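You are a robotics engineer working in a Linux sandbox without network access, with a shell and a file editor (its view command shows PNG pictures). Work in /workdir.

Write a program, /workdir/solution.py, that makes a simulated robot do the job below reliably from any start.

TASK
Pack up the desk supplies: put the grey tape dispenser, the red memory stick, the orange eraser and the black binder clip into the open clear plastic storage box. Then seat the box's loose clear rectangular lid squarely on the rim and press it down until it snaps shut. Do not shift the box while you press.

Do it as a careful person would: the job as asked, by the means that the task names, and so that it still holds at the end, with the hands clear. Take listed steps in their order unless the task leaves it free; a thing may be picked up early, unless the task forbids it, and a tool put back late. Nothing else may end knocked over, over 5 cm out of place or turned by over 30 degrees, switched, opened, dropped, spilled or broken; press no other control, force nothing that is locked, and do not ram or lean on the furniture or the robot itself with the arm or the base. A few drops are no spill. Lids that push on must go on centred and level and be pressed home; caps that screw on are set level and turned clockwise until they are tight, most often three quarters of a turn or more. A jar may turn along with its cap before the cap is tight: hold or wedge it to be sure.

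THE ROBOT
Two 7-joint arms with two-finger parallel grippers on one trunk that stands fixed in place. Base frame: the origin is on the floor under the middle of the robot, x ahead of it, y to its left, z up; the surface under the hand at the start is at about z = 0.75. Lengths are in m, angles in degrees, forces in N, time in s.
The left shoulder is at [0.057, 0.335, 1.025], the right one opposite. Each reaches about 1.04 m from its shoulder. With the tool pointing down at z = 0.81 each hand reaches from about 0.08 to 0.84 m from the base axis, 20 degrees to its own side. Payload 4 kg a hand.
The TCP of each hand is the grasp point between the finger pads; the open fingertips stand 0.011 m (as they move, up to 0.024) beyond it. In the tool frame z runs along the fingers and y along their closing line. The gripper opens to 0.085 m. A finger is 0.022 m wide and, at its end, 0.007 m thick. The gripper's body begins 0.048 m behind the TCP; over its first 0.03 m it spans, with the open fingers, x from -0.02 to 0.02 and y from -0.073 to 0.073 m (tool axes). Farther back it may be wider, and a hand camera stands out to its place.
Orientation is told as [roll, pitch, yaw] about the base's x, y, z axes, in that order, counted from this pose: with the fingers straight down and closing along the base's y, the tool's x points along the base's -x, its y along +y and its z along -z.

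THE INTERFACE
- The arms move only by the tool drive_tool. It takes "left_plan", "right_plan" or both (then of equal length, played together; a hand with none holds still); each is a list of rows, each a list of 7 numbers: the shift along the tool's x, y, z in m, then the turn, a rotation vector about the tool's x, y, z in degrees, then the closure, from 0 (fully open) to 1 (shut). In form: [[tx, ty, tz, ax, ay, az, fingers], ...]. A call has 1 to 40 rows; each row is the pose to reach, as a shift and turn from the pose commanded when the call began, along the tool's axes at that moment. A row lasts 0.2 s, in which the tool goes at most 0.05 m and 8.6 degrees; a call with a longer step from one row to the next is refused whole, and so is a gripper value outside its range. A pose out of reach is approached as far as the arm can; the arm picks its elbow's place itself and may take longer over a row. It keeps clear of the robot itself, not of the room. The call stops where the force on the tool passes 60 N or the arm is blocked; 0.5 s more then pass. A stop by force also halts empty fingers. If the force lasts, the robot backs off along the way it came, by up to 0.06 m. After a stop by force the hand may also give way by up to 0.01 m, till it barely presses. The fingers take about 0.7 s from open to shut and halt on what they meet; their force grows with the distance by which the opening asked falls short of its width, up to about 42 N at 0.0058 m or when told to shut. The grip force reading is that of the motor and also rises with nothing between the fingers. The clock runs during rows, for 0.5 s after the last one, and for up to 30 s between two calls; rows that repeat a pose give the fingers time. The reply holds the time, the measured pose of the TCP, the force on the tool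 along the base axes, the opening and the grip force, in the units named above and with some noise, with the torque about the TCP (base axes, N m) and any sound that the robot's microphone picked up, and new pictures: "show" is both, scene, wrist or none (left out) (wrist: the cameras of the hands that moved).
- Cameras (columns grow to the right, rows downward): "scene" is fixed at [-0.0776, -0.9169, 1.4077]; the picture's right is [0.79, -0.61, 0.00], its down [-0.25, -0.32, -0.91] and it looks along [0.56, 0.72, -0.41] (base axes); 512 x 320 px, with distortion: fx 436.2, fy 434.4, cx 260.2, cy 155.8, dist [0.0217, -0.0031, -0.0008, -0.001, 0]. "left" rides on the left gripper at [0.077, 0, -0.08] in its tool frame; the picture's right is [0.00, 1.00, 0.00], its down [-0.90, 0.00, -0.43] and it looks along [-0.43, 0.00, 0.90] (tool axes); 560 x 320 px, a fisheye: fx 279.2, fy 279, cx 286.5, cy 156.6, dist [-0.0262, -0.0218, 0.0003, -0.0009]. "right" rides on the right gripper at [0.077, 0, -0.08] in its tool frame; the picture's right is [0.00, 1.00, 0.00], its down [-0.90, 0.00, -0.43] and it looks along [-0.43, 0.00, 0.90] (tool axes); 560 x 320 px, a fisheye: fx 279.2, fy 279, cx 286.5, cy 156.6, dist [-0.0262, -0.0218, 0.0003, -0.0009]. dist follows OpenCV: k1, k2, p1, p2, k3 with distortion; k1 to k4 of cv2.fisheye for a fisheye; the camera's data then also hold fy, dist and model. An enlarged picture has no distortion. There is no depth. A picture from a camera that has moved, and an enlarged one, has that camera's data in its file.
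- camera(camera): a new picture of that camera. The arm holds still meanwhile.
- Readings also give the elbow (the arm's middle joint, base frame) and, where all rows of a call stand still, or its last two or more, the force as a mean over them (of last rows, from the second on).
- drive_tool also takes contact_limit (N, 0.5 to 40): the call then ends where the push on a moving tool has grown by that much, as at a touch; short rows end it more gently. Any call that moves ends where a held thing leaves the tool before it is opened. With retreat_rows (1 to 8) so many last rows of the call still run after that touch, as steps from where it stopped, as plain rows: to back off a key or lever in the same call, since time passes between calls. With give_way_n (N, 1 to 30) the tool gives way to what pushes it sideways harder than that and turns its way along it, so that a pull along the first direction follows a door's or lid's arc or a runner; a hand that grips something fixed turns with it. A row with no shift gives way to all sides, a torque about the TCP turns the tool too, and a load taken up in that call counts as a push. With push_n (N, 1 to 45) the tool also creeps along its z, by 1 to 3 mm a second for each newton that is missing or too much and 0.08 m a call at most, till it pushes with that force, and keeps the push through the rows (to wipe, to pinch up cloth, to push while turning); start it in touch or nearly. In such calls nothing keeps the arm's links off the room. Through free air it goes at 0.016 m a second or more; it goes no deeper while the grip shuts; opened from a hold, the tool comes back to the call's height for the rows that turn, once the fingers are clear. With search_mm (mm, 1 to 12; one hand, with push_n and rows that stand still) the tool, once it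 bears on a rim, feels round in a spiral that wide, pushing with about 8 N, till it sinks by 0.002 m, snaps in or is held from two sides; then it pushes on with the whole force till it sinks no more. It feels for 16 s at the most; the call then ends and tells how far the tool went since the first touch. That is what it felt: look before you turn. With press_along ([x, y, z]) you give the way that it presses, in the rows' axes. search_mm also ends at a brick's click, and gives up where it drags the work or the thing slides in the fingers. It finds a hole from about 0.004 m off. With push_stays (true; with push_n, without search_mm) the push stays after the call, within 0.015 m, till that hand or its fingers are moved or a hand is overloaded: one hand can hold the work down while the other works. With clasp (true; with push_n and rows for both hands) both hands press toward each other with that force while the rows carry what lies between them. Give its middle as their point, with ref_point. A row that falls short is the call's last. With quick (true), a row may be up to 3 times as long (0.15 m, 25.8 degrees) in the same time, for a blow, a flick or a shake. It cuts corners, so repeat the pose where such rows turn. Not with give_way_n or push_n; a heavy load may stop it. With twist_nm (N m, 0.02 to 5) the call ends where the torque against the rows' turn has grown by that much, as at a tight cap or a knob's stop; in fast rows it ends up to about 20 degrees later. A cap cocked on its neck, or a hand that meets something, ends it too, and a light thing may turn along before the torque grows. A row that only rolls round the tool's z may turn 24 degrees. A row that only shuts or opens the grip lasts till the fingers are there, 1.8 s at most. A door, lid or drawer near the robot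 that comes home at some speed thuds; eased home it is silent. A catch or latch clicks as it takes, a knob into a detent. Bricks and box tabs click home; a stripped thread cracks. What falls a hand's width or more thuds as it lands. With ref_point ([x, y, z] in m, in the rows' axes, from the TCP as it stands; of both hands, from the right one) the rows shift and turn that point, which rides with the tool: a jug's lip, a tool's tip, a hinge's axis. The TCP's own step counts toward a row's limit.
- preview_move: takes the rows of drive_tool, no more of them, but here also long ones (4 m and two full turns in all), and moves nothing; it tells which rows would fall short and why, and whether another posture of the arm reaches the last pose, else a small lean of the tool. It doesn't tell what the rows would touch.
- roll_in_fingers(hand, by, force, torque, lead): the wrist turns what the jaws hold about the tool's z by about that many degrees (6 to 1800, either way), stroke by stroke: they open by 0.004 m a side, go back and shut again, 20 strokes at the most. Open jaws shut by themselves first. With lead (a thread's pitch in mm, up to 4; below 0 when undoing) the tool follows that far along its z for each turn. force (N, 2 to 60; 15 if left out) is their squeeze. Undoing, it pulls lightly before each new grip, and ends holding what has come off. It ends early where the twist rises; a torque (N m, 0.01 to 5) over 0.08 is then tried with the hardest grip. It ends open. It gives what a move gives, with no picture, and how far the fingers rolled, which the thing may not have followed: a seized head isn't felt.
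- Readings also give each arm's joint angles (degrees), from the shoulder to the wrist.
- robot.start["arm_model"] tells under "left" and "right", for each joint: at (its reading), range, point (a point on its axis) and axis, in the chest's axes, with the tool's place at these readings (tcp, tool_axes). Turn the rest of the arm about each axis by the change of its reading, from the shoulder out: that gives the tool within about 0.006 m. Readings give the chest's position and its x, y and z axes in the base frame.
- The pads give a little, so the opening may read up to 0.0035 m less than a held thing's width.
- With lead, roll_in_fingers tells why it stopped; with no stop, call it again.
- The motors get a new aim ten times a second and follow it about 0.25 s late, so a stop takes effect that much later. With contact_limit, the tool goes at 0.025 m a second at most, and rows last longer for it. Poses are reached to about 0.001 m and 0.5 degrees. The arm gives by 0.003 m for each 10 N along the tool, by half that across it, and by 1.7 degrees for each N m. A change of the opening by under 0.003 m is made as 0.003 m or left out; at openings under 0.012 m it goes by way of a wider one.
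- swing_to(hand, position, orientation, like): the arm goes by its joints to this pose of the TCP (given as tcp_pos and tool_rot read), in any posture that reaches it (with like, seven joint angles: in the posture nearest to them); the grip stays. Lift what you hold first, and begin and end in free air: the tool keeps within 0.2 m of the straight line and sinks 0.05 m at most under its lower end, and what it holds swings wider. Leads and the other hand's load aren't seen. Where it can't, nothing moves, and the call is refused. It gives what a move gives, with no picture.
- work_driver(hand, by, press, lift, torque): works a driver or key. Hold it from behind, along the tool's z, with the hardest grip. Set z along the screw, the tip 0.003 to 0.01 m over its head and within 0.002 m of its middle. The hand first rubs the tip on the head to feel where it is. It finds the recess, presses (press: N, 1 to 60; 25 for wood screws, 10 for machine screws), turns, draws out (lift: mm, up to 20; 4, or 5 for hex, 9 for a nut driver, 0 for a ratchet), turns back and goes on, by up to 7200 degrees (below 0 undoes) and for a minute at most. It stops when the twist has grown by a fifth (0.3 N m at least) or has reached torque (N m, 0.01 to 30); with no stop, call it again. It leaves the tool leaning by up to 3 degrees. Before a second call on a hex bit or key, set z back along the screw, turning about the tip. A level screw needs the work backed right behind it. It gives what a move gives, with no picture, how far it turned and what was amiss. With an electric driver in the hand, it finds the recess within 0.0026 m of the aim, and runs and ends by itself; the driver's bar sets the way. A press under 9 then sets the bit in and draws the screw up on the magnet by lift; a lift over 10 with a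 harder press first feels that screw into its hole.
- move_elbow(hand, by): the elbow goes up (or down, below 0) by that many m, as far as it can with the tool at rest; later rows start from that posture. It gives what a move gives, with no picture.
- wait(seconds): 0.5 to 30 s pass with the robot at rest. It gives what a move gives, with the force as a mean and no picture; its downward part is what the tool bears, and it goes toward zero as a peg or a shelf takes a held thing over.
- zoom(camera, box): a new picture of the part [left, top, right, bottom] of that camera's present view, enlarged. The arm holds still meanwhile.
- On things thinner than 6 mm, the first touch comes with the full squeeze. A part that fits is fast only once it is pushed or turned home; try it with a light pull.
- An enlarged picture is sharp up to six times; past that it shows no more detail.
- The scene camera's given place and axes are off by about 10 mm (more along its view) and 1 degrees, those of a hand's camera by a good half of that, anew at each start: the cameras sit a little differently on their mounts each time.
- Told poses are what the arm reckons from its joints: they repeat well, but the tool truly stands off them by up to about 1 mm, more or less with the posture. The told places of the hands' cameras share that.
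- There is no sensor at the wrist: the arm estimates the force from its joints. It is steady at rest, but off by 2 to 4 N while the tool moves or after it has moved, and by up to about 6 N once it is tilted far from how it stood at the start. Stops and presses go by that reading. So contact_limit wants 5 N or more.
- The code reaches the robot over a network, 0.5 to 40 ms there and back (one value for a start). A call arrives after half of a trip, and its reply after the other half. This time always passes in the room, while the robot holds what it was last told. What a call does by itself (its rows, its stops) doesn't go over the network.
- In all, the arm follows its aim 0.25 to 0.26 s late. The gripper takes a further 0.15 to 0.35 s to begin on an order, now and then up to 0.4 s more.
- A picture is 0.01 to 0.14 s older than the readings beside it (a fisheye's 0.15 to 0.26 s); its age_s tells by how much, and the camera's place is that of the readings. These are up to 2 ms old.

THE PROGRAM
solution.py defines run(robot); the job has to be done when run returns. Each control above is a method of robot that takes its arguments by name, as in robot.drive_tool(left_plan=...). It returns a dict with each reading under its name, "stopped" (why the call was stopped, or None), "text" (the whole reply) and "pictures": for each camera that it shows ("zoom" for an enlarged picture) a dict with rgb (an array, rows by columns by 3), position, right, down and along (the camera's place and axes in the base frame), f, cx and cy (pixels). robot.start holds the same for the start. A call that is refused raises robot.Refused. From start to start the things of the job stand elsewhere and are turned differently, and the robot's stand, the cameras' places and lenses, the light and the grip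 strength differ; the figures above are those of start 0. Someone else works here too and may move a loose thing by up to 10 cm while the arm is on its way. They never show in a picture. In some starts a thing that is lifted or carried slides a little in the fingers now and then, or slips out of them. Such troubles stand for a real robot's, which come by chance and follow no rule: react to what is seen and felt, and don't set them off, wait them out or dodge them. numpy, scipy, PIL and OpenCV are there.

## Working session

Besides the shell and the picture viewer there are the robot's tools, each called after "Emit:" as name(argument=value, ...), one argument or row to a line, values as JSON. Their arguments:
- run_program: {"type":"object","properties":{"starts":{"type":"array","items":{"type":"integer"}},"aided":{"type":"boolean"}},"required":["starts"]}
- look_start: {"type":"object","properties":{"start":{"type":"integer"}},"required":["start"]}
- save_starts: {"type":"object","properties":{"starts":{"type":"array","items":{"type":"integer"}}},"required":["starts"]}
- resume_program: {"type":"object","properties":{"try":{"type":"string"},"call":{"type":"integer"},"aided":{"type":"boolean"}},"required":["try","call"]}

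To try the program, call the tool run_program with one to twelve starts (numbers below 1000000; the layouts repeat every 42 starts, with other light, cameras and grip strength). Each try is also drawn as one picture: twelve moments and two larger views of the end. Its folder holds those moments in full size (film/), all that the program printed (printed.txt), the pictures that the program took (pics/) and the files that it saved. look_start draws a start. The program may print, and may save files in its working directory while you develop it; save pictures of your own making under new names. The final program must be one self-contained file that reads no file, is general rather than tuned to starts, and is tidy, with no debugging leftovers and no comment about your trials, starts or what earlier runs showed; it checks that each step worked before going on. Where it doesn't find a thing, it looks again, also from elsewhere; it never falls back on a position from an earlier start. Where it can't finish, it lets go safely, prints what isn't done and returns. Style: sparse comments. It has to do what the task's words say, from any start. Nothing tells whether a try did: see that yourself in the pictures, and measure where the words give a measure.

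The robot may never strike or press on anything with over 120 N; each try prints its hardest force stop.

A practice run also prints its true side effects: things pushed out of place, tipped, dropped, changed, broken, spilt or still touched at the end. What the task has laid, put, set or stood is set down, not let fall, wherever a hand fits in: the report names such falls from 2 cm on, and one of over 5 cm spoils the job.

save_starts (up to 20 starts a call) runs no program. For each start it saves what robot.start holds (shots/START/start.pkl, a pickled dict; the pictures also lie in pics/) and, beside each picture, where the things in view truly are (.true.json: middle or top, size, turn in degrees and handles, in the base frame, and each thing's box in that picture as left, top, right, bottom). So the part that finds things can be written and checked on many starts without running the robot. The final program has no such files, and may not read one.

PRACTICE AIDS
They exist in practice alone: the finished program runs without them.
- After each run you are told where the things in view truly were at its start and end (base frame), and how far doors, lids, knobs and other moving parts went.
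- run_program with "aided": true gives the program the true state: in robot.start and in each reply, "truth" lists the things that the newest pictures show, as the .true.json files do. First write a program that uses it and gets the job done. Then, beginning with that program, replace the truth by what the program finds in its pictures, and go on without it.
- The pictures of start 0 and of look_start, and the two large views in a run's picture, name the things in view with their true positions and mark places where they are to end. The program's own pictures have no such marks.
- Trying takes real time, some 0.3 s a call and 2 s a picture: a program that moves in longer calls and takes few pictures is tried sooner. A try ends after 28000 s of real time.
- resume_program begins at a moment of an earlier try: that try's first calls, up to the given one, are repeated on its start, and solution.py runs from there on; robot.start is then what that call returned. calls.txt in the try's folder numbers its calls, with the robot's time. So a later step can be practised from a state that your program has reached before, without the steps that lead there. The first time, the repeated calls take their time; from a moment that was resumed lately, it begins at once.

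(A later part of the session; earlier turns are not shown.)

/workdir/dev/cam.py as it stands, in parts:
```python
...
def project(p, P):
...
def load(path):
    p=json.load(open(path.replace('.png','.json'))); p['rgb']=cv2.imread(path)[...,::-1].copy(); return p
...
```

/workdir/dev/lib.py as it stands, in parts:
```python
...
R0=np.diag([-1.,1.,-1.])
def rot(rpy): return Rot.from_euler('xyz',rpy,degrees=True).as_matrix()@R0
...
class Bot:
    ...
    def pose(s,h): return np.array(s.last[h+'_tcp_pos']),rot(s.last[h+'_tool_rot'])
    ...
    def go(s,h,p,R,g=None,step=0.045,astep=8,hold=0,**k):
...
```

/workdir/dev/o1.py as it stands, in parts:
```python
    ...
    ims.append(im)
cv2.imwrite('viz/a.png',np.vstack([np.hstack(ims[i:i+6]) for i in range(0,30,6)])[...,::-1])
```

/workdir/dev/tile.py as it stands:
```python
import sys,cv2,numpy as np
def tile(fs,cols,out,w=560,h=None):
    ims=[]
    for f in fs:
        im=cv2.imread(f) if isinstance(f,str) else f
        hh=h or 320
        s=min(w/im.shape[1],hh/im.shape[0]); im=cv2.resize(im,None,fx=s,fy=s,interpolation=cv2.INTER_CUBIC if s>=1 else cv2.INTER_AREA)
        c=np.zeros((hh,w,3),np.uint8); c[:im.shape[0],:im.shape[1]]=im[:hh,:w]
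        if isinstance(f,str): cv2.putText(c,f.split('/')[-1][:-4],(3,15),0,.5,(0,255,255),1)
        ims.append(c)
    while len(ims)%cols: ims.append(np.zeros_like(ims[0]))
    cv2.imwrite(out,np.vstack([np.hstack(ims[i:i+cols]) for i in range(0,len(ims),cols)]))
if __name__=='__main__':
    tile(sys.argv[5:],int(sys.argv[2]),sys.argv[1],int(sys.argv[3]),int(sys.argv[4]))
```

Emit:
run_program(
  starts=[0],
  aided=true,
)

```text
start 0: the program ran to its end; ended at 59 s after 37 calls; force stops 0; side effects: none; picture: runs/005_start0/film.png
truly, at the start (base frame, m): tape dispenser middle [0.507, -0.267, 0.786], turned 55.0 degrees; storage box middle [0.768, -0.091, 0.801], turned -104.0 degrees; memory stick middle [0.518, 0.179, 0.755], turned 144.0 degrees; eraser middle [0.588, -0.011, 0.756], turned 78.0 degrees; binder clip middle [0.578, 0.447, 0.758], turned -168.0 degrees
truly, at the end (base frame, m): tape dispenser middle [0.507, -0.267, 0.786], turned 55.0 degrees; storage box middle [0.768, -0.091, 0.801], turned -104.0 degrees; memory stick middle [0.518, 0.179, 0.755], turned 144.0 degrees; eraser middle [0.588, -0.011, 0.756], turned 78.0 degrees; binder clip middle [0.578, 0.447, 0.758], turned -168.0 degrees; box lid middle [0.821, 0.22, 0.755], turned -90.0 degrees
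truly, parts that move: stapler arm turns from -22 (shut) to 0 (open) degrees: -22 at the start, -22 to -22 on the way, -22 at the end; clip box lid turns from 0 (shut) to 150 (open) degrees: -0 at the start, -0 to -0 on the way, -0 at the end
lies on the row's line, as far along as the tool got
PROBE 0.77 0.22 [0.77, 0.2203, 0.7844] [-0.7, 1.6, -0.3] [0.1, 0.0, 0.1] z0= 0.7844
left [0.77  0.22  0.795] [0. 0. 0.] -> [0.7696 0.2192 0.7944] [0.0, 0.1, 0.1] [-0.3, 0.9, -1.1] 0.0 None
left [0.7  0.22 0.83] [0. 0. 0.] -> [0.6999 0.2186 0.8298] [-0.1, 0.2, 0.0] [-0.9, 0.0, -1.1] 0.0851 None
left [0.7  0.22 0.83] [0. 0. 0.] -> [0.6993 0.2198 0.8296] [-0.1, 0.1, 0.0] [-0.9, 0.4, -0.6] 0.0851 None
left [0.7  0.22 0.78] [0. 0. 0.] -> [0.7    0.2196 0.7799] [-0.1, 0.2, 0.0] [0.1, -0.7, -0.4] 0.0851 None
left [0.7   0.22  0.755] [0. 0. 0.] -> [0.6997 0.2192 0.7611] [0.0, 0.0, 0.0] [-0.9, 0.3, -0.1] 0.0851 stopped in row 25 (left hand): the force on the tool changed by as much as was asked; the commanded pose now lies on the row's line, as far along as the tool got
t: 40.9
left_tcp_pos: [0.6997, 0.2192, 0.7611]
left_tool_rot: [0.0, 0.0, 0.0]
left_ft_force: [-0.9, 0.3, -0.1]
left_moment: [-0.18, -0.22, -0.18]
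left_width: 0.0851
left_grasp_force: 0.6
left_joint angles: [-5.0, 68.5, -40.6, 55.0, 40.6, 68.4, 150.0]
left_elbow: [0.4481, 0.3708, 1.183]
right_tcp_pos: [0.3647, -0.0914, 1.1497]
right_tool_rot: [0.0, 0.0, -0.1]
right_ft_force: [-1.1, -0.6, 0.5]
right_moment: [0.13, -0.05, 0.14]
right_width: 0.0851
right_grasp_force: 0.1
right_joint angles: [37.2, 10.1, -0.8, 76.3, 0.1, 93.7, 141.9]
right_elbow: [0.1221, -0.29, 1.4391]
left joints allow a turn about the tool's z of: [30.0, -360.0]
chest position: [0.0001, -0.0, 1.0249]
chest axes: [[1.0, 0.0, 0.0], [0.0, 1.0, 0.0], [0.0, 0.0, 1.0]]
stopped in row 25 (left hand): the force on the tool changed by as much as was asked; the commanded pose now lies on the row's line, as far along as the tool got
left [0.65 0.22 0.95] [0. 0. 0.] -> [0.6503 0.2202 0.9492] [0.0, 0.0, 0.0] [-0.1, 1.7, -1.4] 0.0851 None
right [ 0.5 -0.2  1. ] [0. 0. 0.] -> [ 0.5002 -0.2004  0.9994] [0.1, 0.2, -0.1] [0.7, -0.2, 0.4] 0.0851 None
left [0.5  0.15 1.05] [-60.   0.   0.] -> [0.4996 0.1499 1.05  ] [-59.9, -0.3, -0.1] [0.1, 0.8, 3.7] 0.0851 None
right [ 0.5 -0.2  1. ] [ 0.  0. 90.] -> [ 0.4988 -0.1999  0.9996] [-0.1, -0.3, 71.5] [0.2, -0.2, -0.1] 0.0851 None
right [ 0.5 -0.2  1. ] [ 0.  0. 90.] -> [ 0.4983 -0.1996  0.9996] [0.1, -0.2, 71.3] [0.5, 0.3, 0.0] 0.0196 None
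right [ 0.5 -0.2  1. ] [0. 0. 0.] -> [ 0.4989 -0.1992  0.9989] [0.1, -0.2, -18.3] [0.3, 0.5, 0.0] 0.0196 None
right [ 0.5 -0.2  1. ] [ 0.  0. 45.] -> [ 0.4985 -0.1997  0.9994] [0.2, 0.0, 26.4] [0.0, 0.6, 0.2] 0.0199 None
```

```bash
cd /workdir; head -c 2500 runs/005_start0/printed.txt; echo ....; grep -A0 -E "PROBE|stopped in" runs/005_start0/printed.txt | cut -c1-150; python3 dev/tile.py viz/b.png 3 560 480 runs/005_start0/pics/*zoom*.png
```

```text
left [0.7  0.22 0.9 ] [0. 0. 0.] -> [0.7003 0.2197 0.8998] [0.0, 0.2, 0.0] [-0.2, 1.2, -2.0] 0.0 None
{'name': 'tape dispenser', 'centre': [0.507, -0.267, 0.786], 'size': [0.15, 0.058, 0.072], 'yaw': 55.0, 'tilt': 0, 'foot_top_z': [0.75, 0.822]}
{'name': 'storage box', 'centre': [0.768, -0.091, 0.801], 'size': [0.228, 0.154, 0.102], 'yaw': -104.0, 'tilt': 0, 'foot_top_z': [0.75, 0.852]}
{'name': 'memory stick', 'centre': [0.518, 0.179, 0.755], 'size': [0.065, 0.019, 0.011], 'yaw': 144.0, 'tilt': 0, 'foot_top_z': [0.75, 0.761]}
{'name': 'eraser', 'centre': [0.588, -0.011, 0.756], 'size': [0.062, 0.022, 0.012], 'yaw': 78.0, 'tilt': 0, 'foot_top_z': [0.75, 0.762]}
{'name': 'binder clip', 'centre': [0.578, 0.447, 0.758], 'size': [0.032, 0.053, 0.017], 'yaw': -168.0, 'tilt': 0, 'foot_top_z': [0.75, 0.767]}
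{'name': 'box lid', 'centre': [0.82, 0.22, 0.755], 'size': [0.236, 0.162, 0.01], 'yaw': -90.0, 'tilt': 0, 'foot_top_z': [0.75, 0.76]}
{'name': 'torn wrapper', 'centre': [0.966, -0.015, 0.757], 'corners': [[1.004, 0.01, 0.753], [0.935, 0.013, 0.77], [0.928, -0.04, 0.751], [0.995, -0.04, 0.767]], 'top_z': 0.771, 'own_corners': [[0.928, -0.04, 0.751], [0.995, -0.04, 0.767], [1.004, 0.01, 0.753], [0.935, 0.013, 0.77]], 'lies_open': 0.89}
{'name': 'stapler arm', 'centre': [1.041, 0.058, 0.795], 'handles': [[1.05, 0.091, 0.82]], 'moves': 'turns', 'axis': [-0.97, 0.24, 0.0], 'pivot': [1.03, 0.011, 0.77], 'now': -22.0, 'shut_open': [-22.0, 0.0]}
{'name': 'stapler', 'centre': [1.042, 0.06, 0.763], 'size': [0.124, 0.032, 0.026], 'yaw': -104.0, 'tilt': 0, 'foot_top_z': [0.75, 0.776]}
{'name': 'display headset', 'centre': [0.795, 0.584, 0.792], 'size': [0.295, 0.2, 0.085], 'yaw': -60.0, 'tilt': 0, 'foot_top_z': [0.75, 0.835]}
left [0.7   0.22  0.795] [0. 0. 0.] -> [0.7002 0.2192 0.7953] [0.1, 0.0, 0.0] [0.0, 0.2, 0.7] 0.0 None
left [0.7   0.22  0.768] [0. 0. 0.] -> [0.7004 0.2205 0.7743] [0.1, 0.0, 0.1] [-1.9, -0.9, -1.5] 0.0 stopped in row 27 (left hand): the force on the tool changed by as much as was asked; the commanded pose now lies on the row's line, as far along as the tool got
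PROBE 0.7 0.22 [0.7005, 0.2202, 0.7743] [-1.4, -1.1, -2.0] [0.0, 0.0, 0.1] z0= 0.7743
left [0.7   0.22  0.795] [0. 0. 0.] -> [0.6989 0.2195 0.7946] [0.0, 0.0, 0.0] [-0.8, 0.9, -1.2] 0.0 None
left [0.735 0.22  0.795] [0. 0. 0.] -> [0.7344 0.2196 0.7946] [0.0, 0.2, 0.1] [-0.5, 0.6, 0.1] 0.0 None
left [0.735 0.22  0.768] [0. 0. 0.] -> [0.7345 0.2194 0.7844] [0.1, 0.0, 0.1] [0.2, 1.7, 0.5] 0.0 ....
left [0.7   0.22  0.768] [0. 0. 0.] -> [0.7004 0.2205 0.7743] [0.1, 0.0, 0.1] [-1.9, -0.9, -1.5] 0.0 stopped in row 27 (left hand): the force on the t
PROBE 0.7 0.22 [0.7005, 0.2202, 0.7743] [-1.4, -1.1, -2.0] [0.0, 0.0, 0.1] z0= 0.7743
--
left [0.735 0.22  0.768] [0. 0. 0.] -> [0.7345 0.2194 0.7844] [0.1, 0.0, 0.1] [0.2, 1.7, 0.5] 0.0 stopped in row 16 (left hand): the force on the tool
PROBE 0.735 0.22 [0.7346, 0.2194, 0.7844] [0.2, 1.9, 0.4] [0.1, 0.0, 0.1] z0= 0.7844
--
left [0.75  0.22  0.768] [0. 0. 0.] -> [0.7503 0.2204 0.7844] [0.1, 0.0, 0.1] [0.2, 0.8, -0.1] 0.0 stopped in row 16 (left hand): the force on the too
PROBE 0.75 0.22 [0.7504, 0.2203, 0.7844] [0.3, 0.8, -0.2] [0.0, 0.0, 0.1] z0= 0.7844
--
left [0.77  0.22  0.768] [0. 0. 0.] -> [0.77   0.2203 0.7844] [0.1, 0.0, 0.1] [-0.7, 1.6, -0.5] 0.0 stopped in row 19 (left hand): the force on the to
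PROBE 0.77 0.22 [0.77, 0.2203, 0.7844] [-0.7, 1.6, -0.3] [0.1, 0.0, 0.1] z0= 0.7844
--
left [0.7   0.22  0.755] [0. 0. 0.] -> [0.6997 0.2192 0.7611] [0.0, 0.0, 0.0] [-0.9, 0.3, -0.1] 0.0851 stopped in row 25 (left hand): the force on the
--
stopped in row 25 (left hand): the force on the tool changed by as much as was asked; the commanded pose now lies on the row's line, as far along as t
```

View /workdir/viz/b.png

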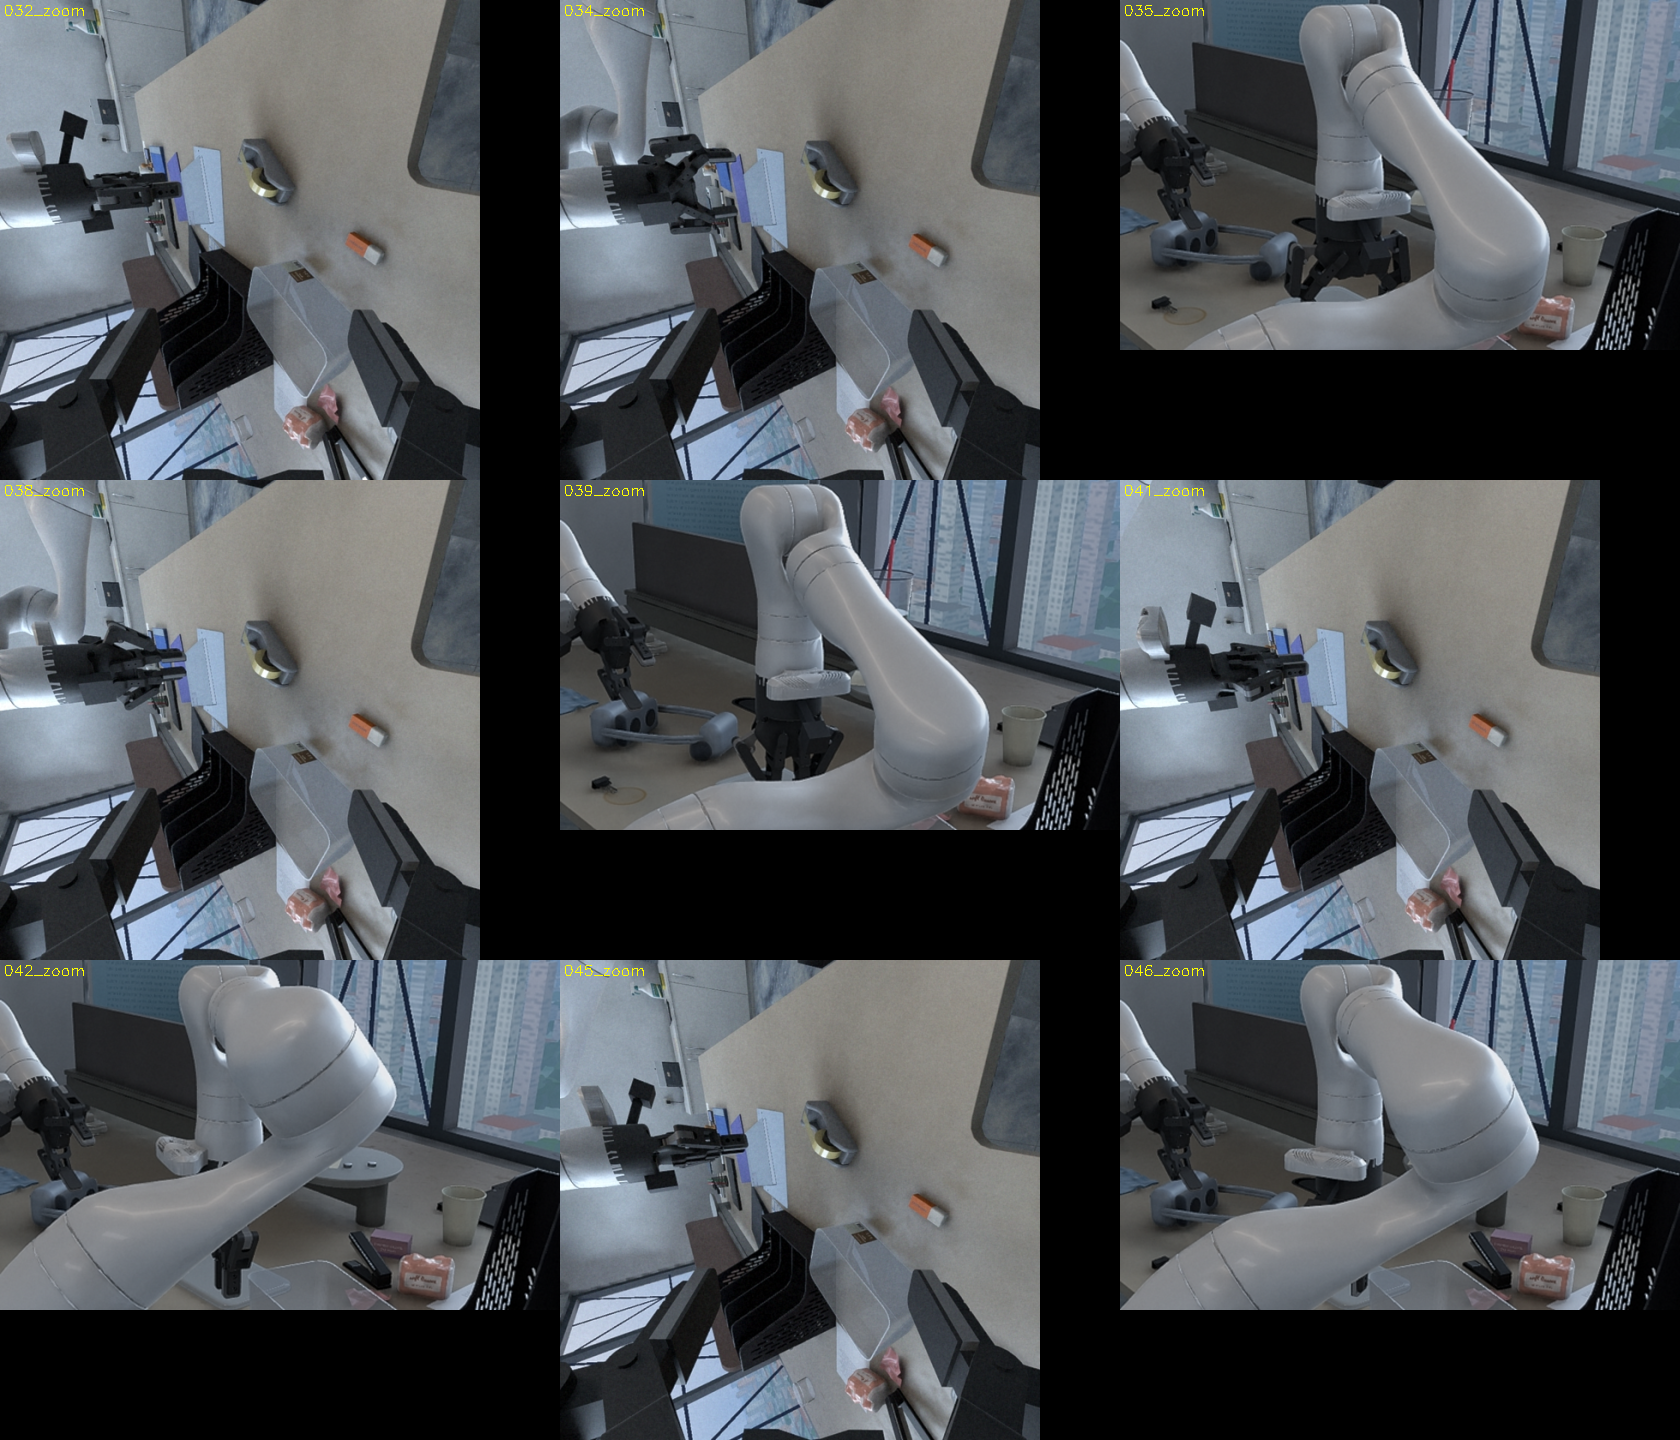

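```bash
cd /workdir; cat dev/lib.py > solution.py; cat >> solution.py <<'E'
def run(robot):
    b=Bot(robot)
    b.go('right',[0.45,-0.22,1.15],rot([0,0,-20]))
    b.go('right',[0.45,-0.22,1.15],rot([0,0,-90]))
    b.go('left',[0.45,0.20,1.2],rot([0,0,90]))
    b.go('left',[0.45,0.15,1.2],rot([-65,0,0])@R0@rot([0,0,90]),show='wrist')
    out=[]
    for g,yaw in((0,-90),(0.3,-90),(0.77,-90),(0.77,-180),(0.0,-180)):
        b.go('right',[0.45,-0.22,1.15],rot([0,0,yaw]),g=g,hold=4)
        z=robot.zoom(camera='left',box=[170,0,400,260])
        out.append((b.pose('right'),z['pictures']['zoom']))
    pickle.dump(out,open('hand.pkl','wb'))
E
```

```text
(no output)
```

Emit:
run_program(
  starts=[1],
)

```text
start 1: the program ran to its end; ended at 21 s after 14 calls; force stops 0; side effects: none; picture: runs/006_start1/film.png
truly, at the start (base frame, m): tape dispenser middle [0.558, -0.388, 0.786], turned -157.0 degrees; storage box middle [0.756, -0.127, 0.801], turned 5.0 degrees; memory stick middle [0.698, 0.229, 0.755], turned -164.0 degrees; eraser middle [0.727, -0.288, 0.756], turned 173.0 degrees; binder clip middle [0.732, 0.126, 0.758], turned 146.0 degrees
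truly, at the end (base frame, m): tape dispenser middle [0.558, -0.388, 0.786], turned -157.0 degrees; storage box middle [0.756, -0.127, 0.801], turned 5.0 degrees; memory stick middle [0.698, 0.229, 0.755], turned -164.0 degrees; eraser middle [0.727, -0.288, 0.756], turned 173.0 degrees; binder clip middle [0.732, 0.126, 0.758], turned 146.0 degrees
right [ 0.45 -0.22  1.15] [  0.   0. -20.] -> [ 0.4494 -0.2199  1.1502] [0.2, -0.1, -19.9] [-1.0, 0.1, -0.7] 0.0853 None
right [ 0.45 -0.22  1.15] [  0.   0. -90.] -> [ 0.4502 -0.2203  1.1504] [0.1, 0.1, -90.4] [-0.5, 0.5, 0.0] 0.0853 None
left [0.45 0.2  1.2 ] [ 0.  0. 90.] -> [0.4497 0.1996 1.1996] [-0.1, 0.1, 90.1] [-2.4, 1.0, -1.1] 0.0853 None
left [0.45 0.15 1.2 ] [-0. 65. 90.] -> [0.4495 0.15   1.2007] [-0.3, 64.9, 89.6] [-0.5, 1.7, -0.3] 0.0853 None
right [ 0.45 -0.22  1.15] [  0.   0. -90.] -> [ 0.4503 -0.2204  1.1501] [0.1, 0.1, -90.2] [-0.1, 0.5, -0.2] 0.0853 None
right [ 0.45 -0.22  1.15] [  0.   0. -90.] -> [ 0.4503 -0.2203  1.1501] [0.1, 0.1, -90.2] [0.1, 0.7, 0.0] 0.059 None
right [ 0.45 -0.22  1.15] [  0.   0. -90.] -> [ 0.4503 -0.2203  1.1501] [0.1, 0.1, -90.2] [-0.2, 0.6, -0.2] 0.0191 None
right [ 0.45 -0.22  1.15] [   0.    0. -180.] -> [ 0.45   -0.2199  1.1499] [-0.2, -0.1, -180.0] [-0.2, 0.4, -0.6] 0.0191 None
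right [ 0.45 -0.22  1.15] [   0.    0. -180.] -> [ 0.45   -0.2199  1.1499] [-0.2, -0.1, -180.0] [-0.2, 0.3, -0.8] 0.0853 None
```

```bash
cd /workdir; cat > dev/o2.py <<'E'
import sys; sys.path.insert(0,'dev')
from cam import *
out=pickle.load(open('runs/006_start1/hand.pkl','rb'))
ims=[]
for (p,R),z in out:
    res=0.0005
    A,B=np.meshgrid(np.arange(-0.12,0.12,res),np.arange(-0.22,0.04,res))
    ax=1 if abs(R[0,1])>0.5 else 0
    P=p+A[...,None]*R[:,ax]+B[...,None]*R[:,2]
    uv=project(z,P).astype(np.float32)
    im=cv2.remap(z['rgb'],uv[...,0],uv[...,1],cv2.INTER_CUBIC)
    im=(255*(im/255.)**0.6).astype(np.uint8)
    for a in np.arange(-0.12,0.12,0.02):
        c=int(round((a+0.12)/res)); im[::3,c]=(0,255,0); cv2.putText(im,f'{a*1000:.0f}',(c,12),0,.35,(255,255,0))
    for a in np.arange(-0.22,0.04,0.02):
        c=int(round((a+0.22)/res)); im[c,::3]=(0,255,0); cv2.putText(im,f'{a*1000:.0f}',(0,c),0,.35,(255,255,0))
    ims.append(im); print(z['position'],p)
ims.append(ims[0]*0)
cv2.imwrite('viz/a.png',np.vstack([np.hstack(ims[:3]),np.hstack(ims[3:])])[...,::-1])
E
python3 dev/o2.py
```

```text
[0.4494 0.1907 1.3035] [ 0.4503 -0.2204  1.1501]
[0.4494 0.1907 1.3036] [ 0.4503 -0.2203  1.1501]
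[0.4494 0.1907 1.3036] [ 0.4503 -0.2203  1.1501]
[0.4494 0.1907 1.3036] [ 0.45   -0.2199  1.1499]
[0.4494 0.1907 1.3035] [ 0.45   -0.2199  1.1499]
```

View /workdir/viz/a.png

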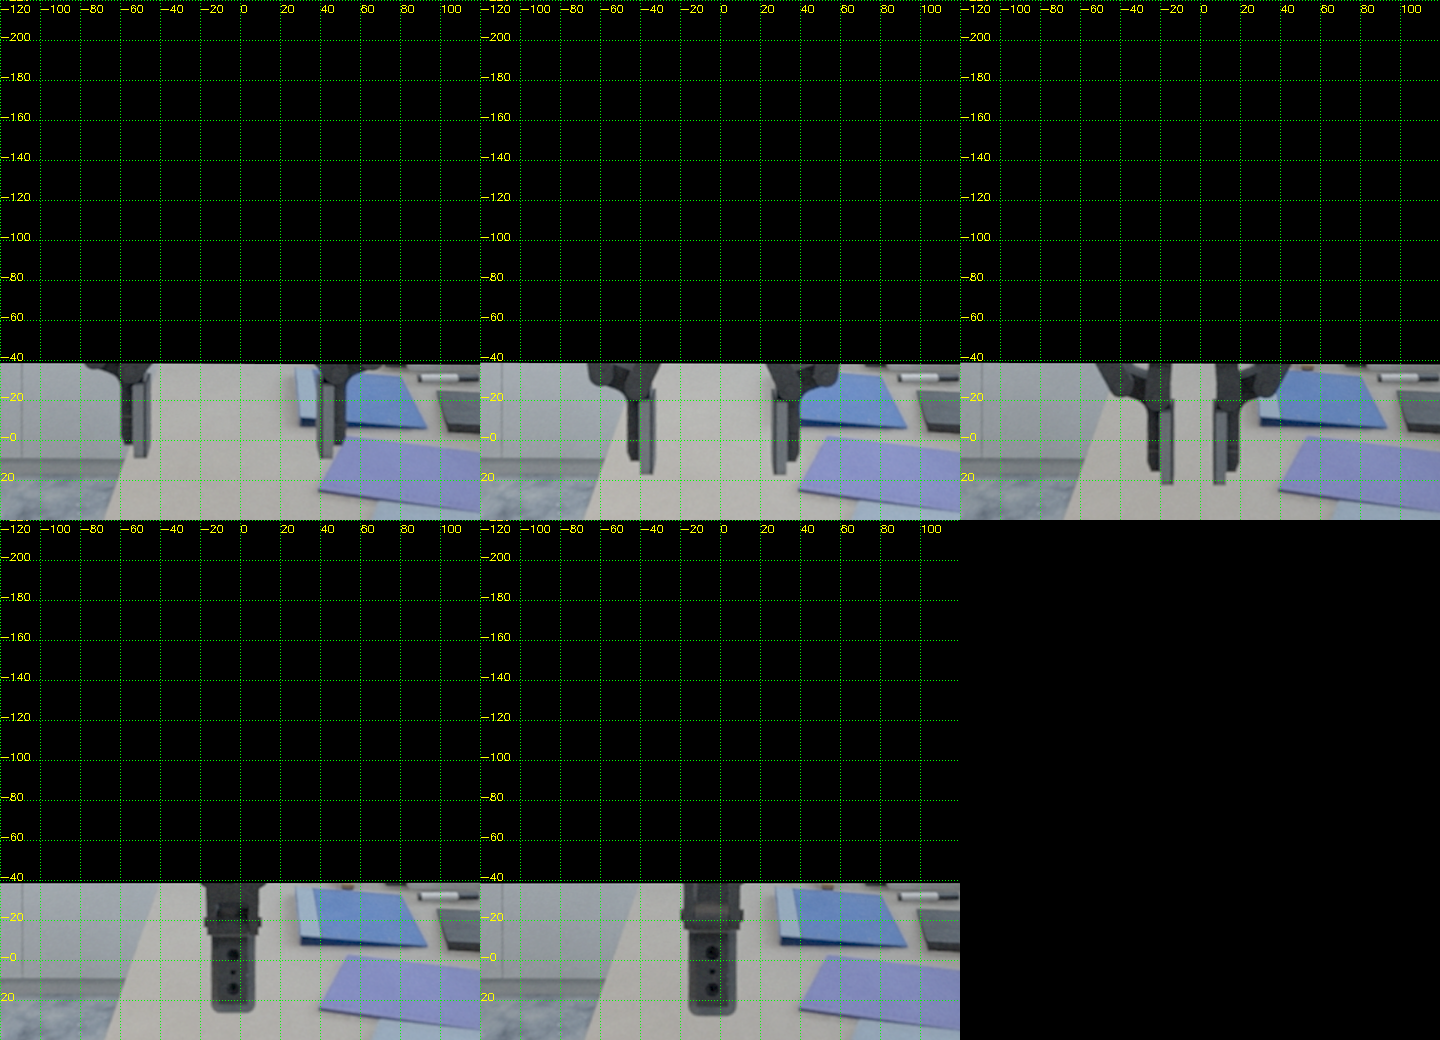

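```bash
cd /workdir; cat dev/lib.py > solution.py; cat >> solution.py <<'E'
def run(robot):
    b=Bot(robot)
    b.go('right',[0.45,-0.25,1.15],rot([0,0,-20]))
    b.go('right',[0.45,-0.25,1.15],rot([0,0,-90]))
    b.go('left',[0.45,0.20,1.2],rot([0,0,90]))
    b.go('left',[0.45,0.12,1.17],rot([-95,0,0])@R0@rot([0,0,90]),show='wrist')
    out=[]
    for g,yaw in((0,-90),(0.3,-90),(0.77,-90),(0.77,-180),(0.0,-180)):
        b.go('right',[0.45,-0.25,1.15],rot([0,0,yaw]),g=g,hold=4)
        z=robot.zoom(camera='left',box=[190,0,380,190])
        out.append((b.pose('right'),z['pictures']['zoom']))
    pickle.dump(out,open('hand.pkl','wb'))
E
```

```text
(no output)
```

Emit:
run_program(
  starts=[1],
  aided=true,
)

```text
start 1: the program ran to its end; ended at 21 s after 14 calls; force stops 0; side effects: none; picture: runs/007_start1/film.png
truly, at the start (base frame, m): tape dispenser middle [0.558, -0.388, 0.786], turned -157.0 degrees; storage box middle [0.756, -0.127, 0.801], turned 5.0 degrees; memory stick middle [0.698, 0.229, 0.755], turned -164.0 degrees; eraser middle [0.727, -0.288, 0.756], turned 173.0 degrees; binder clip middle [0.732, 0.126, 0.758], turned 146.0 degrees
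truly, at the end (base frame, m): tape dispenser middle [0.558, -0.388, 0.786], turned -157.0 degrees; storage box middle [0.756, -0.127, 0.801], turned 5.0 degrees; memory stick middle [0.698, 0.229, 0.755], turned -164.0 degrees; eraser middle [0.727, -0.288, 0.756], turned 173.0 degrees; binder clip middle [0.732, 0.126, 0.758], turned 146.0 degrees
right [ 0.45 -0.25  1.15] [  0.   0. -20.] -> [ 0.4495 -0.2507  1.1497] [0.3, -0.1, -20.0] [-1.1, -0.1, -0.4] 0.0853 None
right [ 0.45 -0.25  1.15] [  0.   0. -90.] -> [ 0.4498 -0.2499  1.15  ] [-0.1, 0.2, -90.0] [-0.6, 0.3, -0.2] 0.0853 None
left [0.45 0.2  1.2 ] [ 0.  0. 90.] -> [0.4495 0.1996 1.1999] [-0.2, 0.1, 90.2] [-2.2, 1.0, -1.5] 0.0853 None
left [0.45 0.12 1.17] [-180.   85.  -90.] -> [0.4499 0.1202 1.1705] [-176.9, 84.9, -86.8] [-0.7, 4.3, 1.0] 0.0853 None
right [ 0.45 -0.25  1.15] [  0.   0. -90.] -> [ 0.4499 -0.2502  1.1496] [-0.1, 0.2, -89.8] [0.2, 0.7, -0.1] 0.0853 None
right [ 0.45 -0.25  1.15] [  0.   0. -90.] -> [ 0.4499 -0.2502  1.1496] [-0.1, 0.2, -89.8] [0.2, 0.7, -0.1] 0.059 None
right [ 0.45 -0.25  1.15] [  0.   0. -90.] -> [ 0.4499 -0.2502  1.1496] [-0.1, 0.2, -89.8] [0.2, 0.7, -0.2] 0.0191 None
right [ 0.45 -0.25  1.15] [   0.    0. -180.] -> [ 0.4498 -0.2501  1.1503] [-0.1, -0.2, -180.0] [0.5, 0.6, 0.6] 0.0191 None
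right [ 0.45 -0.25  1.15] [   0.    0. -180.] -> [ 0.4498 -0.25    1.1503] [-0.1, -0.2, -180.0] [0.6, 0.5, 0.7] 0.0853 None
```

```bash
cd /workdir; sed -i 's/006_start1/007_start1/' dev/o2.py; python3 dev/o2.py
```

```text
[0.4494 0.2068 1.2395] [ 0.4499 -0.2502  1.1496]
[0.4494 0.2068 1.2395] [ 0.4499 -0.2502  1.1496]
[0.4494 0.2068 1.2395] [ 0.4499 -0.2502  1.1496]
[0.4494 0.2068 1.2395] [ 0.4498 -0.2501  1.1503]
[0.4494 0.2069 1.2395] [ 0.4498 -0.25    1.1503]
```

View /workdir/viz/a.png

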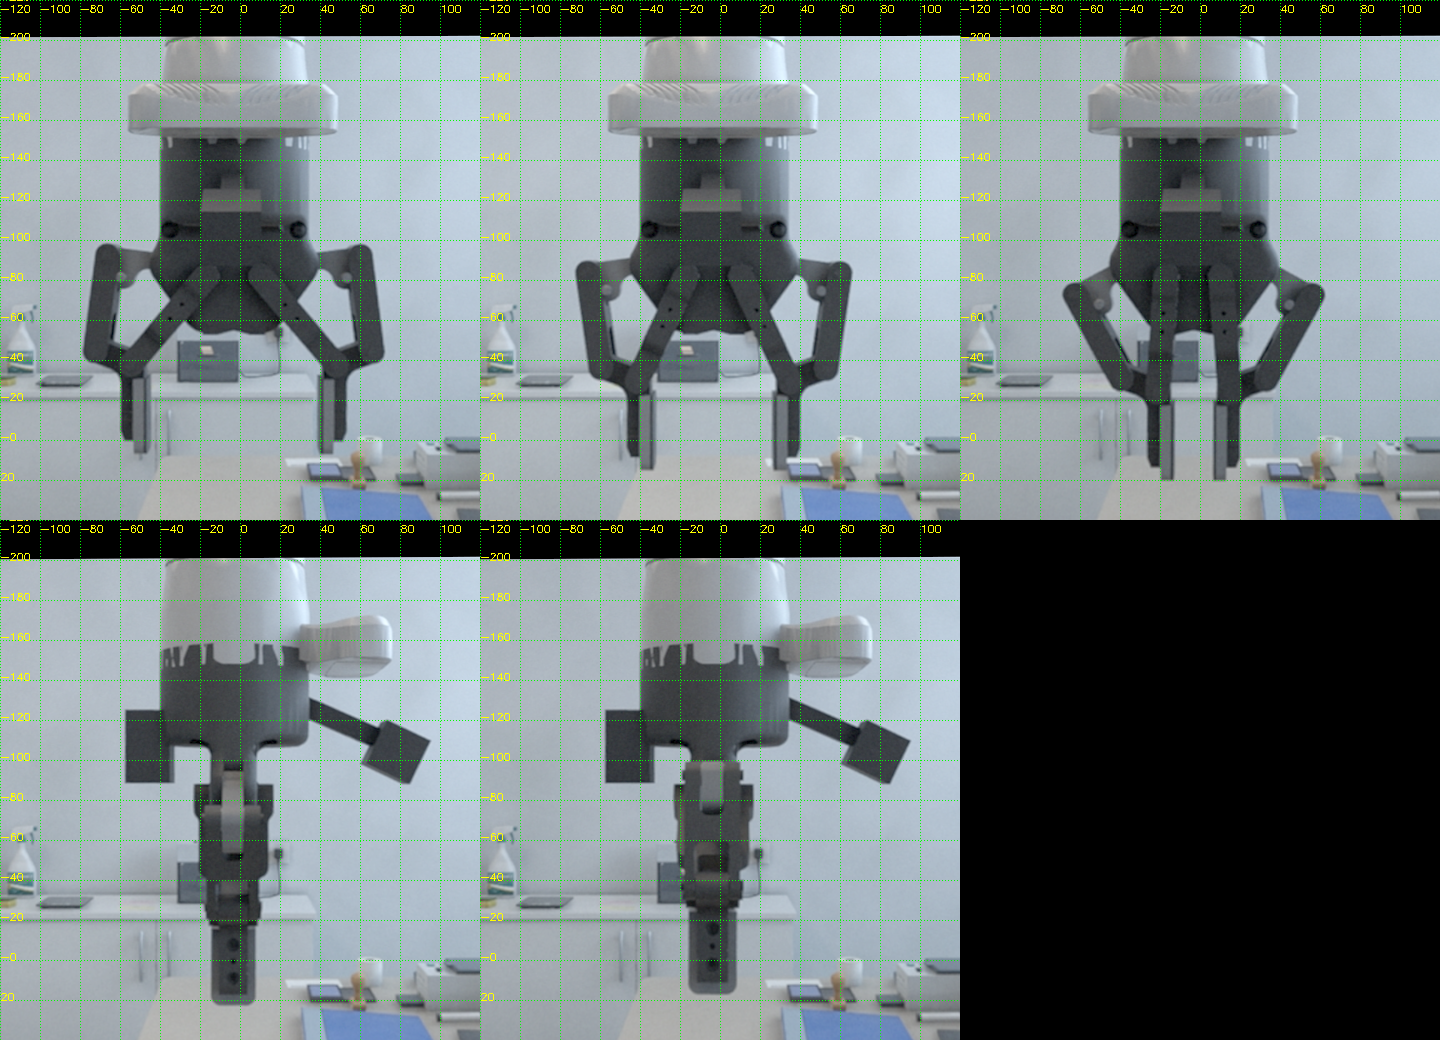

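```bash
cd /workdir; cat dev/lib.py dev/cam.py > solution.py; cat >> solution.py <<'E'
def zoom_at(robot,b,h,P,half):
    p=b.last['pictures'][h]
    u,v=project(p,P)
    return robot.zoom(camera=h,box=[int(max(0,u-half)),int(max(0,v-half*0.7)),int(min(560,u+half)),int(min(320,v+half*.7))])['pictures']['zoom']
def look(b,h,P,dist,yaw,tilt):
    # camera axis through P
    R=Rot.from_euler('z',yaw,degrees=True).as_matrix()@rot([0,tilt,0])
    ax=R@np.array([-0.43,0,0.9]); c=np.array(P)-dist*ax
    return b.go(h,c-R@np.array([0.077,0,-0.08]),R,show='wrist')
def run(robot):
    b=Bot(robot); out={}
    P=[0.507,-0.267,0.786]
    b.go('right',[0.45,-0.25,1.05],rot([0,0,-35]))
    look(b,'right',P,0.30,-35,-50); out['side']=zoom_at(robot,b,'right',P,90)
    b.go('right',[0.45,-0.25,1.0],rot([0,0,-35]))
    look(b,'right',P,0.28,-35,25); out['top']=zoom_at(robot,b,'right',P,90)
    P=[0.768,-0.091,0.80]
    b.go('right',[0.45,-0.15,1.0],rot([0,0,-14]))
    look(b,'right',P,0.36,-14,-45); out['box']=zoom_at(robot,b,'right',P,120)
    # weigh the dispenser by its body
    R=rot([0,0,-125]); c=np.array([0.507,-0.267,0])
    b.go('right',c+[0,0,0.95],rot([0,0,-60]))
    b.go('right',c+[0,0,0.9],R)
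    u=np.array([np.cos(np.radians(55)),np.sin(np.radians(55)),0])
    for off in (0,):
        b.go('right',c+u*off+[0,0,0.79],R)
        r=robot.wait(seconds=1); print('before',r['right_ft_force'],r['right_moment'])
        b.go('right',c+u*off+[0,0,0.79],R,g=1,show='both')
        b.go('right',c+u*off+[0,0,0.82],R,show='both')
        r=robot.wait(seconds=1); print('lifted',r['right_ft_force'],r['right_moment'],r['right_grasp_force'])
        b.go('right',c+u*off+[0,0,0.79],R)
        b.go('right',c+u*off+[0,0,0.79],R,g=0)
        b.go('right',c+u*off+[0,0,0.82],R)
        r=robot.wait(seconds=1); print('empty',r['right_ft_force'],r['right_moment'])
    b.go('right',c+[0,0,0.9],R,g=1)
    for off in (-0.065,-0.04,-0.02,0,0.02,0.04,0.065):
        b.go('right',c+u*off+[0,0,0.855],rot([0,0,-35]))
        r=b.go('right',c+u*off+[0,0,0.79],rot([0,0,-35]),step=0.003,contact_limit=6,show='wrist' if off==0.065 else 'none')
        print('PROBE',off,r['right_tcp_pos'][2]-0.7743)
        b.go('right',c+u*off+[0,0,0.855],rot([0,0,-35]))
    pickle.dump(out,open('o.pkl','wb'))
E
```

```text
(no output)
```

Emit:
run_program(
  starts=[0],
  aided=true,
)

```text
start 0: the program ran to its end; ended at 57 s after 42 calls; force stops 0; side effects: none; picture: runs/008_start0/film.png
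truly, at the start (base frame, m): tape dispenser middle [0.507, -0.267, 0.786], turned 55.0 degrees; storage box middle [0.768, -0.091, 0.801], turned -104.0 degrees; memory stick middle [0.518, 0.179, 0.755], turned 144.0 degrees; eraser middle [0.588, -0.011, 0.756], turned 78.0 degrees; binder clip middle [0.578, 0.447, 0.758], turned -168.0 degrees
truly, at the end (base frame, m): tape dispenser middle [0.507, -0.267, 0.786], turned 55.0 degrees; storage box middle [0.768, -0.091, 0.801], turned -104.0 degrees; memory stick middle [0.518, 0.179, 0.755], turned 144.0 degrees; eraser middle [0.588, -0.011, 0.756], turned 78.0 degrees; binder clip middle [0.578, 0.447, 0.758], turned -168.0 degrees
truly, parts that move: clear report folder cover flap turns from 0 (shut) to 180 (open) degrees: -0 at the start, -0 to -0 on the way, -0 at the end
w 8 (right hand): the force on the tool changed by as much as was asked; the commanded pose now lies on the row's line, as far along as the tool got
PROBE -0.02 0.06400000000000006
right [ 0.4955 -0.2834  0.855 ] [  0.   0. -35.] -> [ 0.4952 -0.2832  0.8549] [0.0, 0.0, -35.0] [-0.3, 0.1, 0.2] 0.0 None
right [ 0.507 -0.267  0.855] [  0.   0. -35.] -> [ 0.5068 -0.2664  0.8549] [-0.1, 0.0, -35.0] [-0.5, -0.4, 0.5] 0.0 None
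right [ 0.507 -0.267  0.79 ] [  0.   0. -35.] -> [ 0.507  -0.2664  0.8421] [0.0, 0.0, -35.0] [-0.7, -0.8, 1.6] 0.0 stopped in row 7 (right hand): the force on the tool changed by as much as was asked; the commanded pose now lies on the row's line, as far along as the tool got
PROBE 0 0.06779999999999997
right [ 0.507 -0.267  0.855] [  0.   0. -35.] -> [ 0.5071 -0.2669  0.8548] [0.0, 0.0, -35.0] [0.1, -0.4, 0.5] 0.0 None
right [ 0.5185 -0.2506  0.855 ] [  0.   0. -35.] -> [ 0.5184 -0.2513  0.8545] [-0.1, 0.0, -35.0] [0.1, 0.3, 0.0] 0.0 None
right [ 0.5185 -0.2506  0.79  ] [  0.   0. -35.] -> [ 0.5185 -0.251   0.8444] [0.0, 0.1, -35.0] [-0.7, 0.6, 1.5] 0.0 stopped in row 6 (right hand): the force on the tool changed by as much as was asked; the commanded pose now lies on the row's line, as far along as the tool got
PROBE 0.02 0.07010000000000005
right [ 0.5185 -0.2506  0.855 ] [  0.   0. -35.] -> [ 0.5187 -0.2505  0.855 ] [0.0, 0.0, -35.0] [0.1, 1.5, 0.0] 0.0 None
right [ 0.5299 -0.2342  0.855 ] [  0.   0. -35.] -> [ 0.53   -0.2343  0.8552] [-0.1, 0.0, -35.0] [0.1, 0.7, -0.2] 0.0 None
right [ 0.5299 -0.2342  0.79  ] [  0.   0. -35.] -> [ 0.5296 -0.2344  0.8429] [0.0, 0.1, -35.0] [-0.1, 0.0, 1.7] 0.0 stopped in row 7 (right hand): the force on the tool changed by as much as was asked; the commanded pose now lies on the row's line, as far along as the tool got
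PROBE 0.04 0.0686
right [ 0.5299 -0.2342  0.855 ] [  0.   0. -35.] -> [ 0.5301 -0.2335  0.8548] [0.0, 0.0, -35.0] [-0.1, 0.3, 1.2] 0.0 None
right [ 0.5443 -0.2138  0.855 ] [  0.   0. -35.] -> [ 0.5447 -0.2132  0.8548] [-0.1, 0.0, -35.0] [0.6, -0.7, 1.1] 0.0 None
right [ 0.5443 -0.2138  0.79  ] [  0.   0. -35.] -> [ 0.5445 -0.2129  0.8236] [0.0, 0.1, -35.0] [0.4, 0.9, 1.6] 0.0 stopped in row 13 (right hand): the force on the tool changed by as much as was asked; the commanded pose now lies on the row's line, as far along as the tool got
PROBE 0.065 0.04930000000000001
right [ 0.5443 -0.2138  0.855 ] [  0.   0. -35.] -> [ 0.5439 -0.2154  0.8548] [0.0, 0.0, -35.0] [1.1, -0.9, -0.5] 0.0 None
```

```bash
cd /workdir; grep -E "^(PROBE|before|lifted|empty)" runs/008_start0/printed.txt; sed -n 1,20p runs/008_start0/printed.txt | cut -c1-150; cat > dev/o3.py <<'E'
import sys; sys.path.insert(0,'dev')
from cam import *
out=pickle.load(open('runs/008_start0/o.pkl','rb'))
def plane(z,p,a,b,ra,rb,res,st):
    A,B=np.meshgrid(np.arange(*ra,res),np.arange(rb[1],rb[0],-res))
    uv=project(z,np.array(p)+A[...,None]*a+B[...,None]*b).astype(np.float32)
    im=cv2.remap(z['rgb'],uv[...,0],uv[...,1],cv2.INTER_CUBIC); im=(255*(im/255.)**0.7).astype(np.uint8)
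    for x in np.arange(ra[0],ra[1]-1e-6,st):
        c=int(round((x-ra[0])/res)); im[::4,c]=(0,255,0); cv2.putText(im,f'{x*1000:.0f}',(c,12),0,.35,(255,255,0))
    for x in np.arange(rb[1],rb[0]+1e-6,-st):
        c=int(round((rb[1]-x)/res)); im[c,::4]=(0,255,0); cv2.putText(im,f'{x*1000:.0f}',(0,c),0,.35,(255,255,0))
    return im
def ax(y): y=np.radians(y); return np.array([np.cos(y),np.sin(y),0]),np.array([-np.sin(y),np.cos(y),0])
u,v=ax(55); Z=np.array([0,0,1.])
a=plane(out['side'],np.array([.507,-.267,.75])+v*0.029,u,Z,(-.1,.1),(-.02,.1),0.00025,0.01)
b=plane(out['top'],[.507,-.267,.80],u,v,(-.1,.1),(-.06,.06),0.00025,0.01)
u,v=ax(76)
c=plane(out['box'],np.array([.768,-.091,.75])+v*.072,u,Z,(-.14,.14),(-.02,.148),0.00035,0.02)
from tile import tile
import glob
tile([x[...,::-1].copy() for x in (a,b,c)]+sorted(glob.glob('runs/008_start0/pics/*right.png'))[-2:-1],2,'viz/a.png',800,480)
E
python3 dev/o3.py
```

```text
before [0.0, -0.2, 0.1] [0.09, 0.06, 0.04]
lifted [-0.6, -0.5, -6.4] [0.12, 0.03, 0.07] 41.8
empty [0.0, -0.5, -0.5] [0.08, 0.14, 0.01]
PROBE -0.065 0.05620000000000003
PROBE -0.04 0.06059999999999999
PROBE -0.02 0.06400000000000006
PROBE 0 0.06779999999999997
PROBE 0.02 0.07010000000000005
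PROBE 0.04 0.0686
PROBE 0.065 0.04930000000000001
right [ 0.45 -0.25  1.05] [  0.   0. -35.] -> [ 0.4495 -0.2499  1.0497] [0.0, 0.1, -35.1] [0.3, 0.0, 0.6] 0.0851 None
right [ 0.3604 -0.1643  0.8683] [  0. -50. -35.] -> [ 0.3599 -0.1646  0.8684] [-0.2, -50.1, -34.8] [0.0, -2.2, 0.6] 0.0851 None
right [ 0.45 -0.25  1.  ] [  0.   0. -35.] -> [ 0.4502 -0.25    1.0003] [0.2, 0.1, -34.9] [-0.2, -0.4, 0.7] 0.0851 None
right [ 0.5343 -0.2861  0.9602] [ -0.  25. -35.] -> [ 0.5348 -0.286   0.9601] [0.0, 24.8, -34.8] [0.5, -0.9, 2.0] 0.0851 None
right [ 0.45 -0.15  1.  ] [  0.   0. -14.] -> [ 0.4502 -0.1497  1.0004] [0.1, -0.3, -13.8] [1.2, -0.8, 0.5] 0.0851 None
right [ 0.5472 -0.036   0.9175] [  0. -45. -14.] -> [ 0.5476 -0.0367  0.9173] [0.1, -44.8, -14.4] [0.2, -2.0, 1.5] 0.0851 None
right [ 0.507 -0.267  0.95 ] [  0.   0. -60.] -> [ 0.5077 -0.2665  0.9501] [0.0, 0.1, -59.9] [0.7, -0.2, 0.0] 0.0851 None
right [ 0.507 -0.267  0.9  ] [   0.    0. -125.] -> [ 0.507  -0.2667  0.8998] [-0.2, 0.0, -125.0] [-0.4, -1.0, 0.4] 0.0851 None
right [ 0.507 -0.267  0.79 ] [   0.    0. -125.] -> [ 0.5074 -0.2668  0.7893] [-0.1, 0.0, -125.0] [0.2, 0.4, 0.2] 0.0851 None
before [0.0, -0.2, 0.1] [0.09, 0.06, 0.04]
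right [ 0.507 -0.267  0.79 ] [   0.    0. -125.] -> [ 0.5062 -0.2673  0.7898] [-0.1, 0.1, -124.9] [0.0, -0.6, 1.7] 0.058 None
right [ 0.507 -0.267  0.82 ] [   0.    0. -125.] -> [ 0.5062 -0.2668  0.819 ] [-0.2, 0.1, -124.9] [-0.5, -0.5, -6.5] 0.058 None
lifted [-0.6, -0.5, -6.4] [0.12, 0.03, 0.07] 41.8
right [ 0.507 -0.267  0.79 ] [   0.    0. -125.] -> [ 0.5065 -0.2668  0.7899] [-0.2, 0.1, -124.9] [-1.0, 2.2, -2.1] 0.058 None
right [ 0.507 -0.267  0.79 ] [   0.    0. -125.] -> [ 0.5067 -0.2671  0.7899] [-0.1, 0.0, -124.9] [-0.7, 0.7, 0.0] 0.0851 None
right [ 0.507 -0.267  0.82 ] [   0.    0. -125.] -> [ 0.5064 -0.267   0.8201] [-0.1, 0.1, -124.9] [-0.3, -0.6, -0.7] 0.0851 None
empty [0.0, -0.5, -0.5] [0.08, 0.14, 0.01]
right [ 0.507 -0.267  0.9  ] [   0.    0. -125.] -> [ 0.5069 -0.267   0.9003] [0.0, 0.1, -125.0] [-0.5, -0.3, -0.1] 0.0 None
right [ 0.4697 -0.3202  0.855 ] [  0.   0. -35.] -> [ 0.4689 -0.3205  0.8544] [0.1, -0.1, -34.8] [0.0, 0.8, 1.9] 0.0 None
right [ 0.4697 -0.3202  0.79  ] [  0.   0. -35.] -> [ 0.4692 -0.3201  0.8305] [0.1, -0.1, -35.0] [-0.7, 0.4, 3.7] 0.0 stopped in row 11 (right hand): 
```

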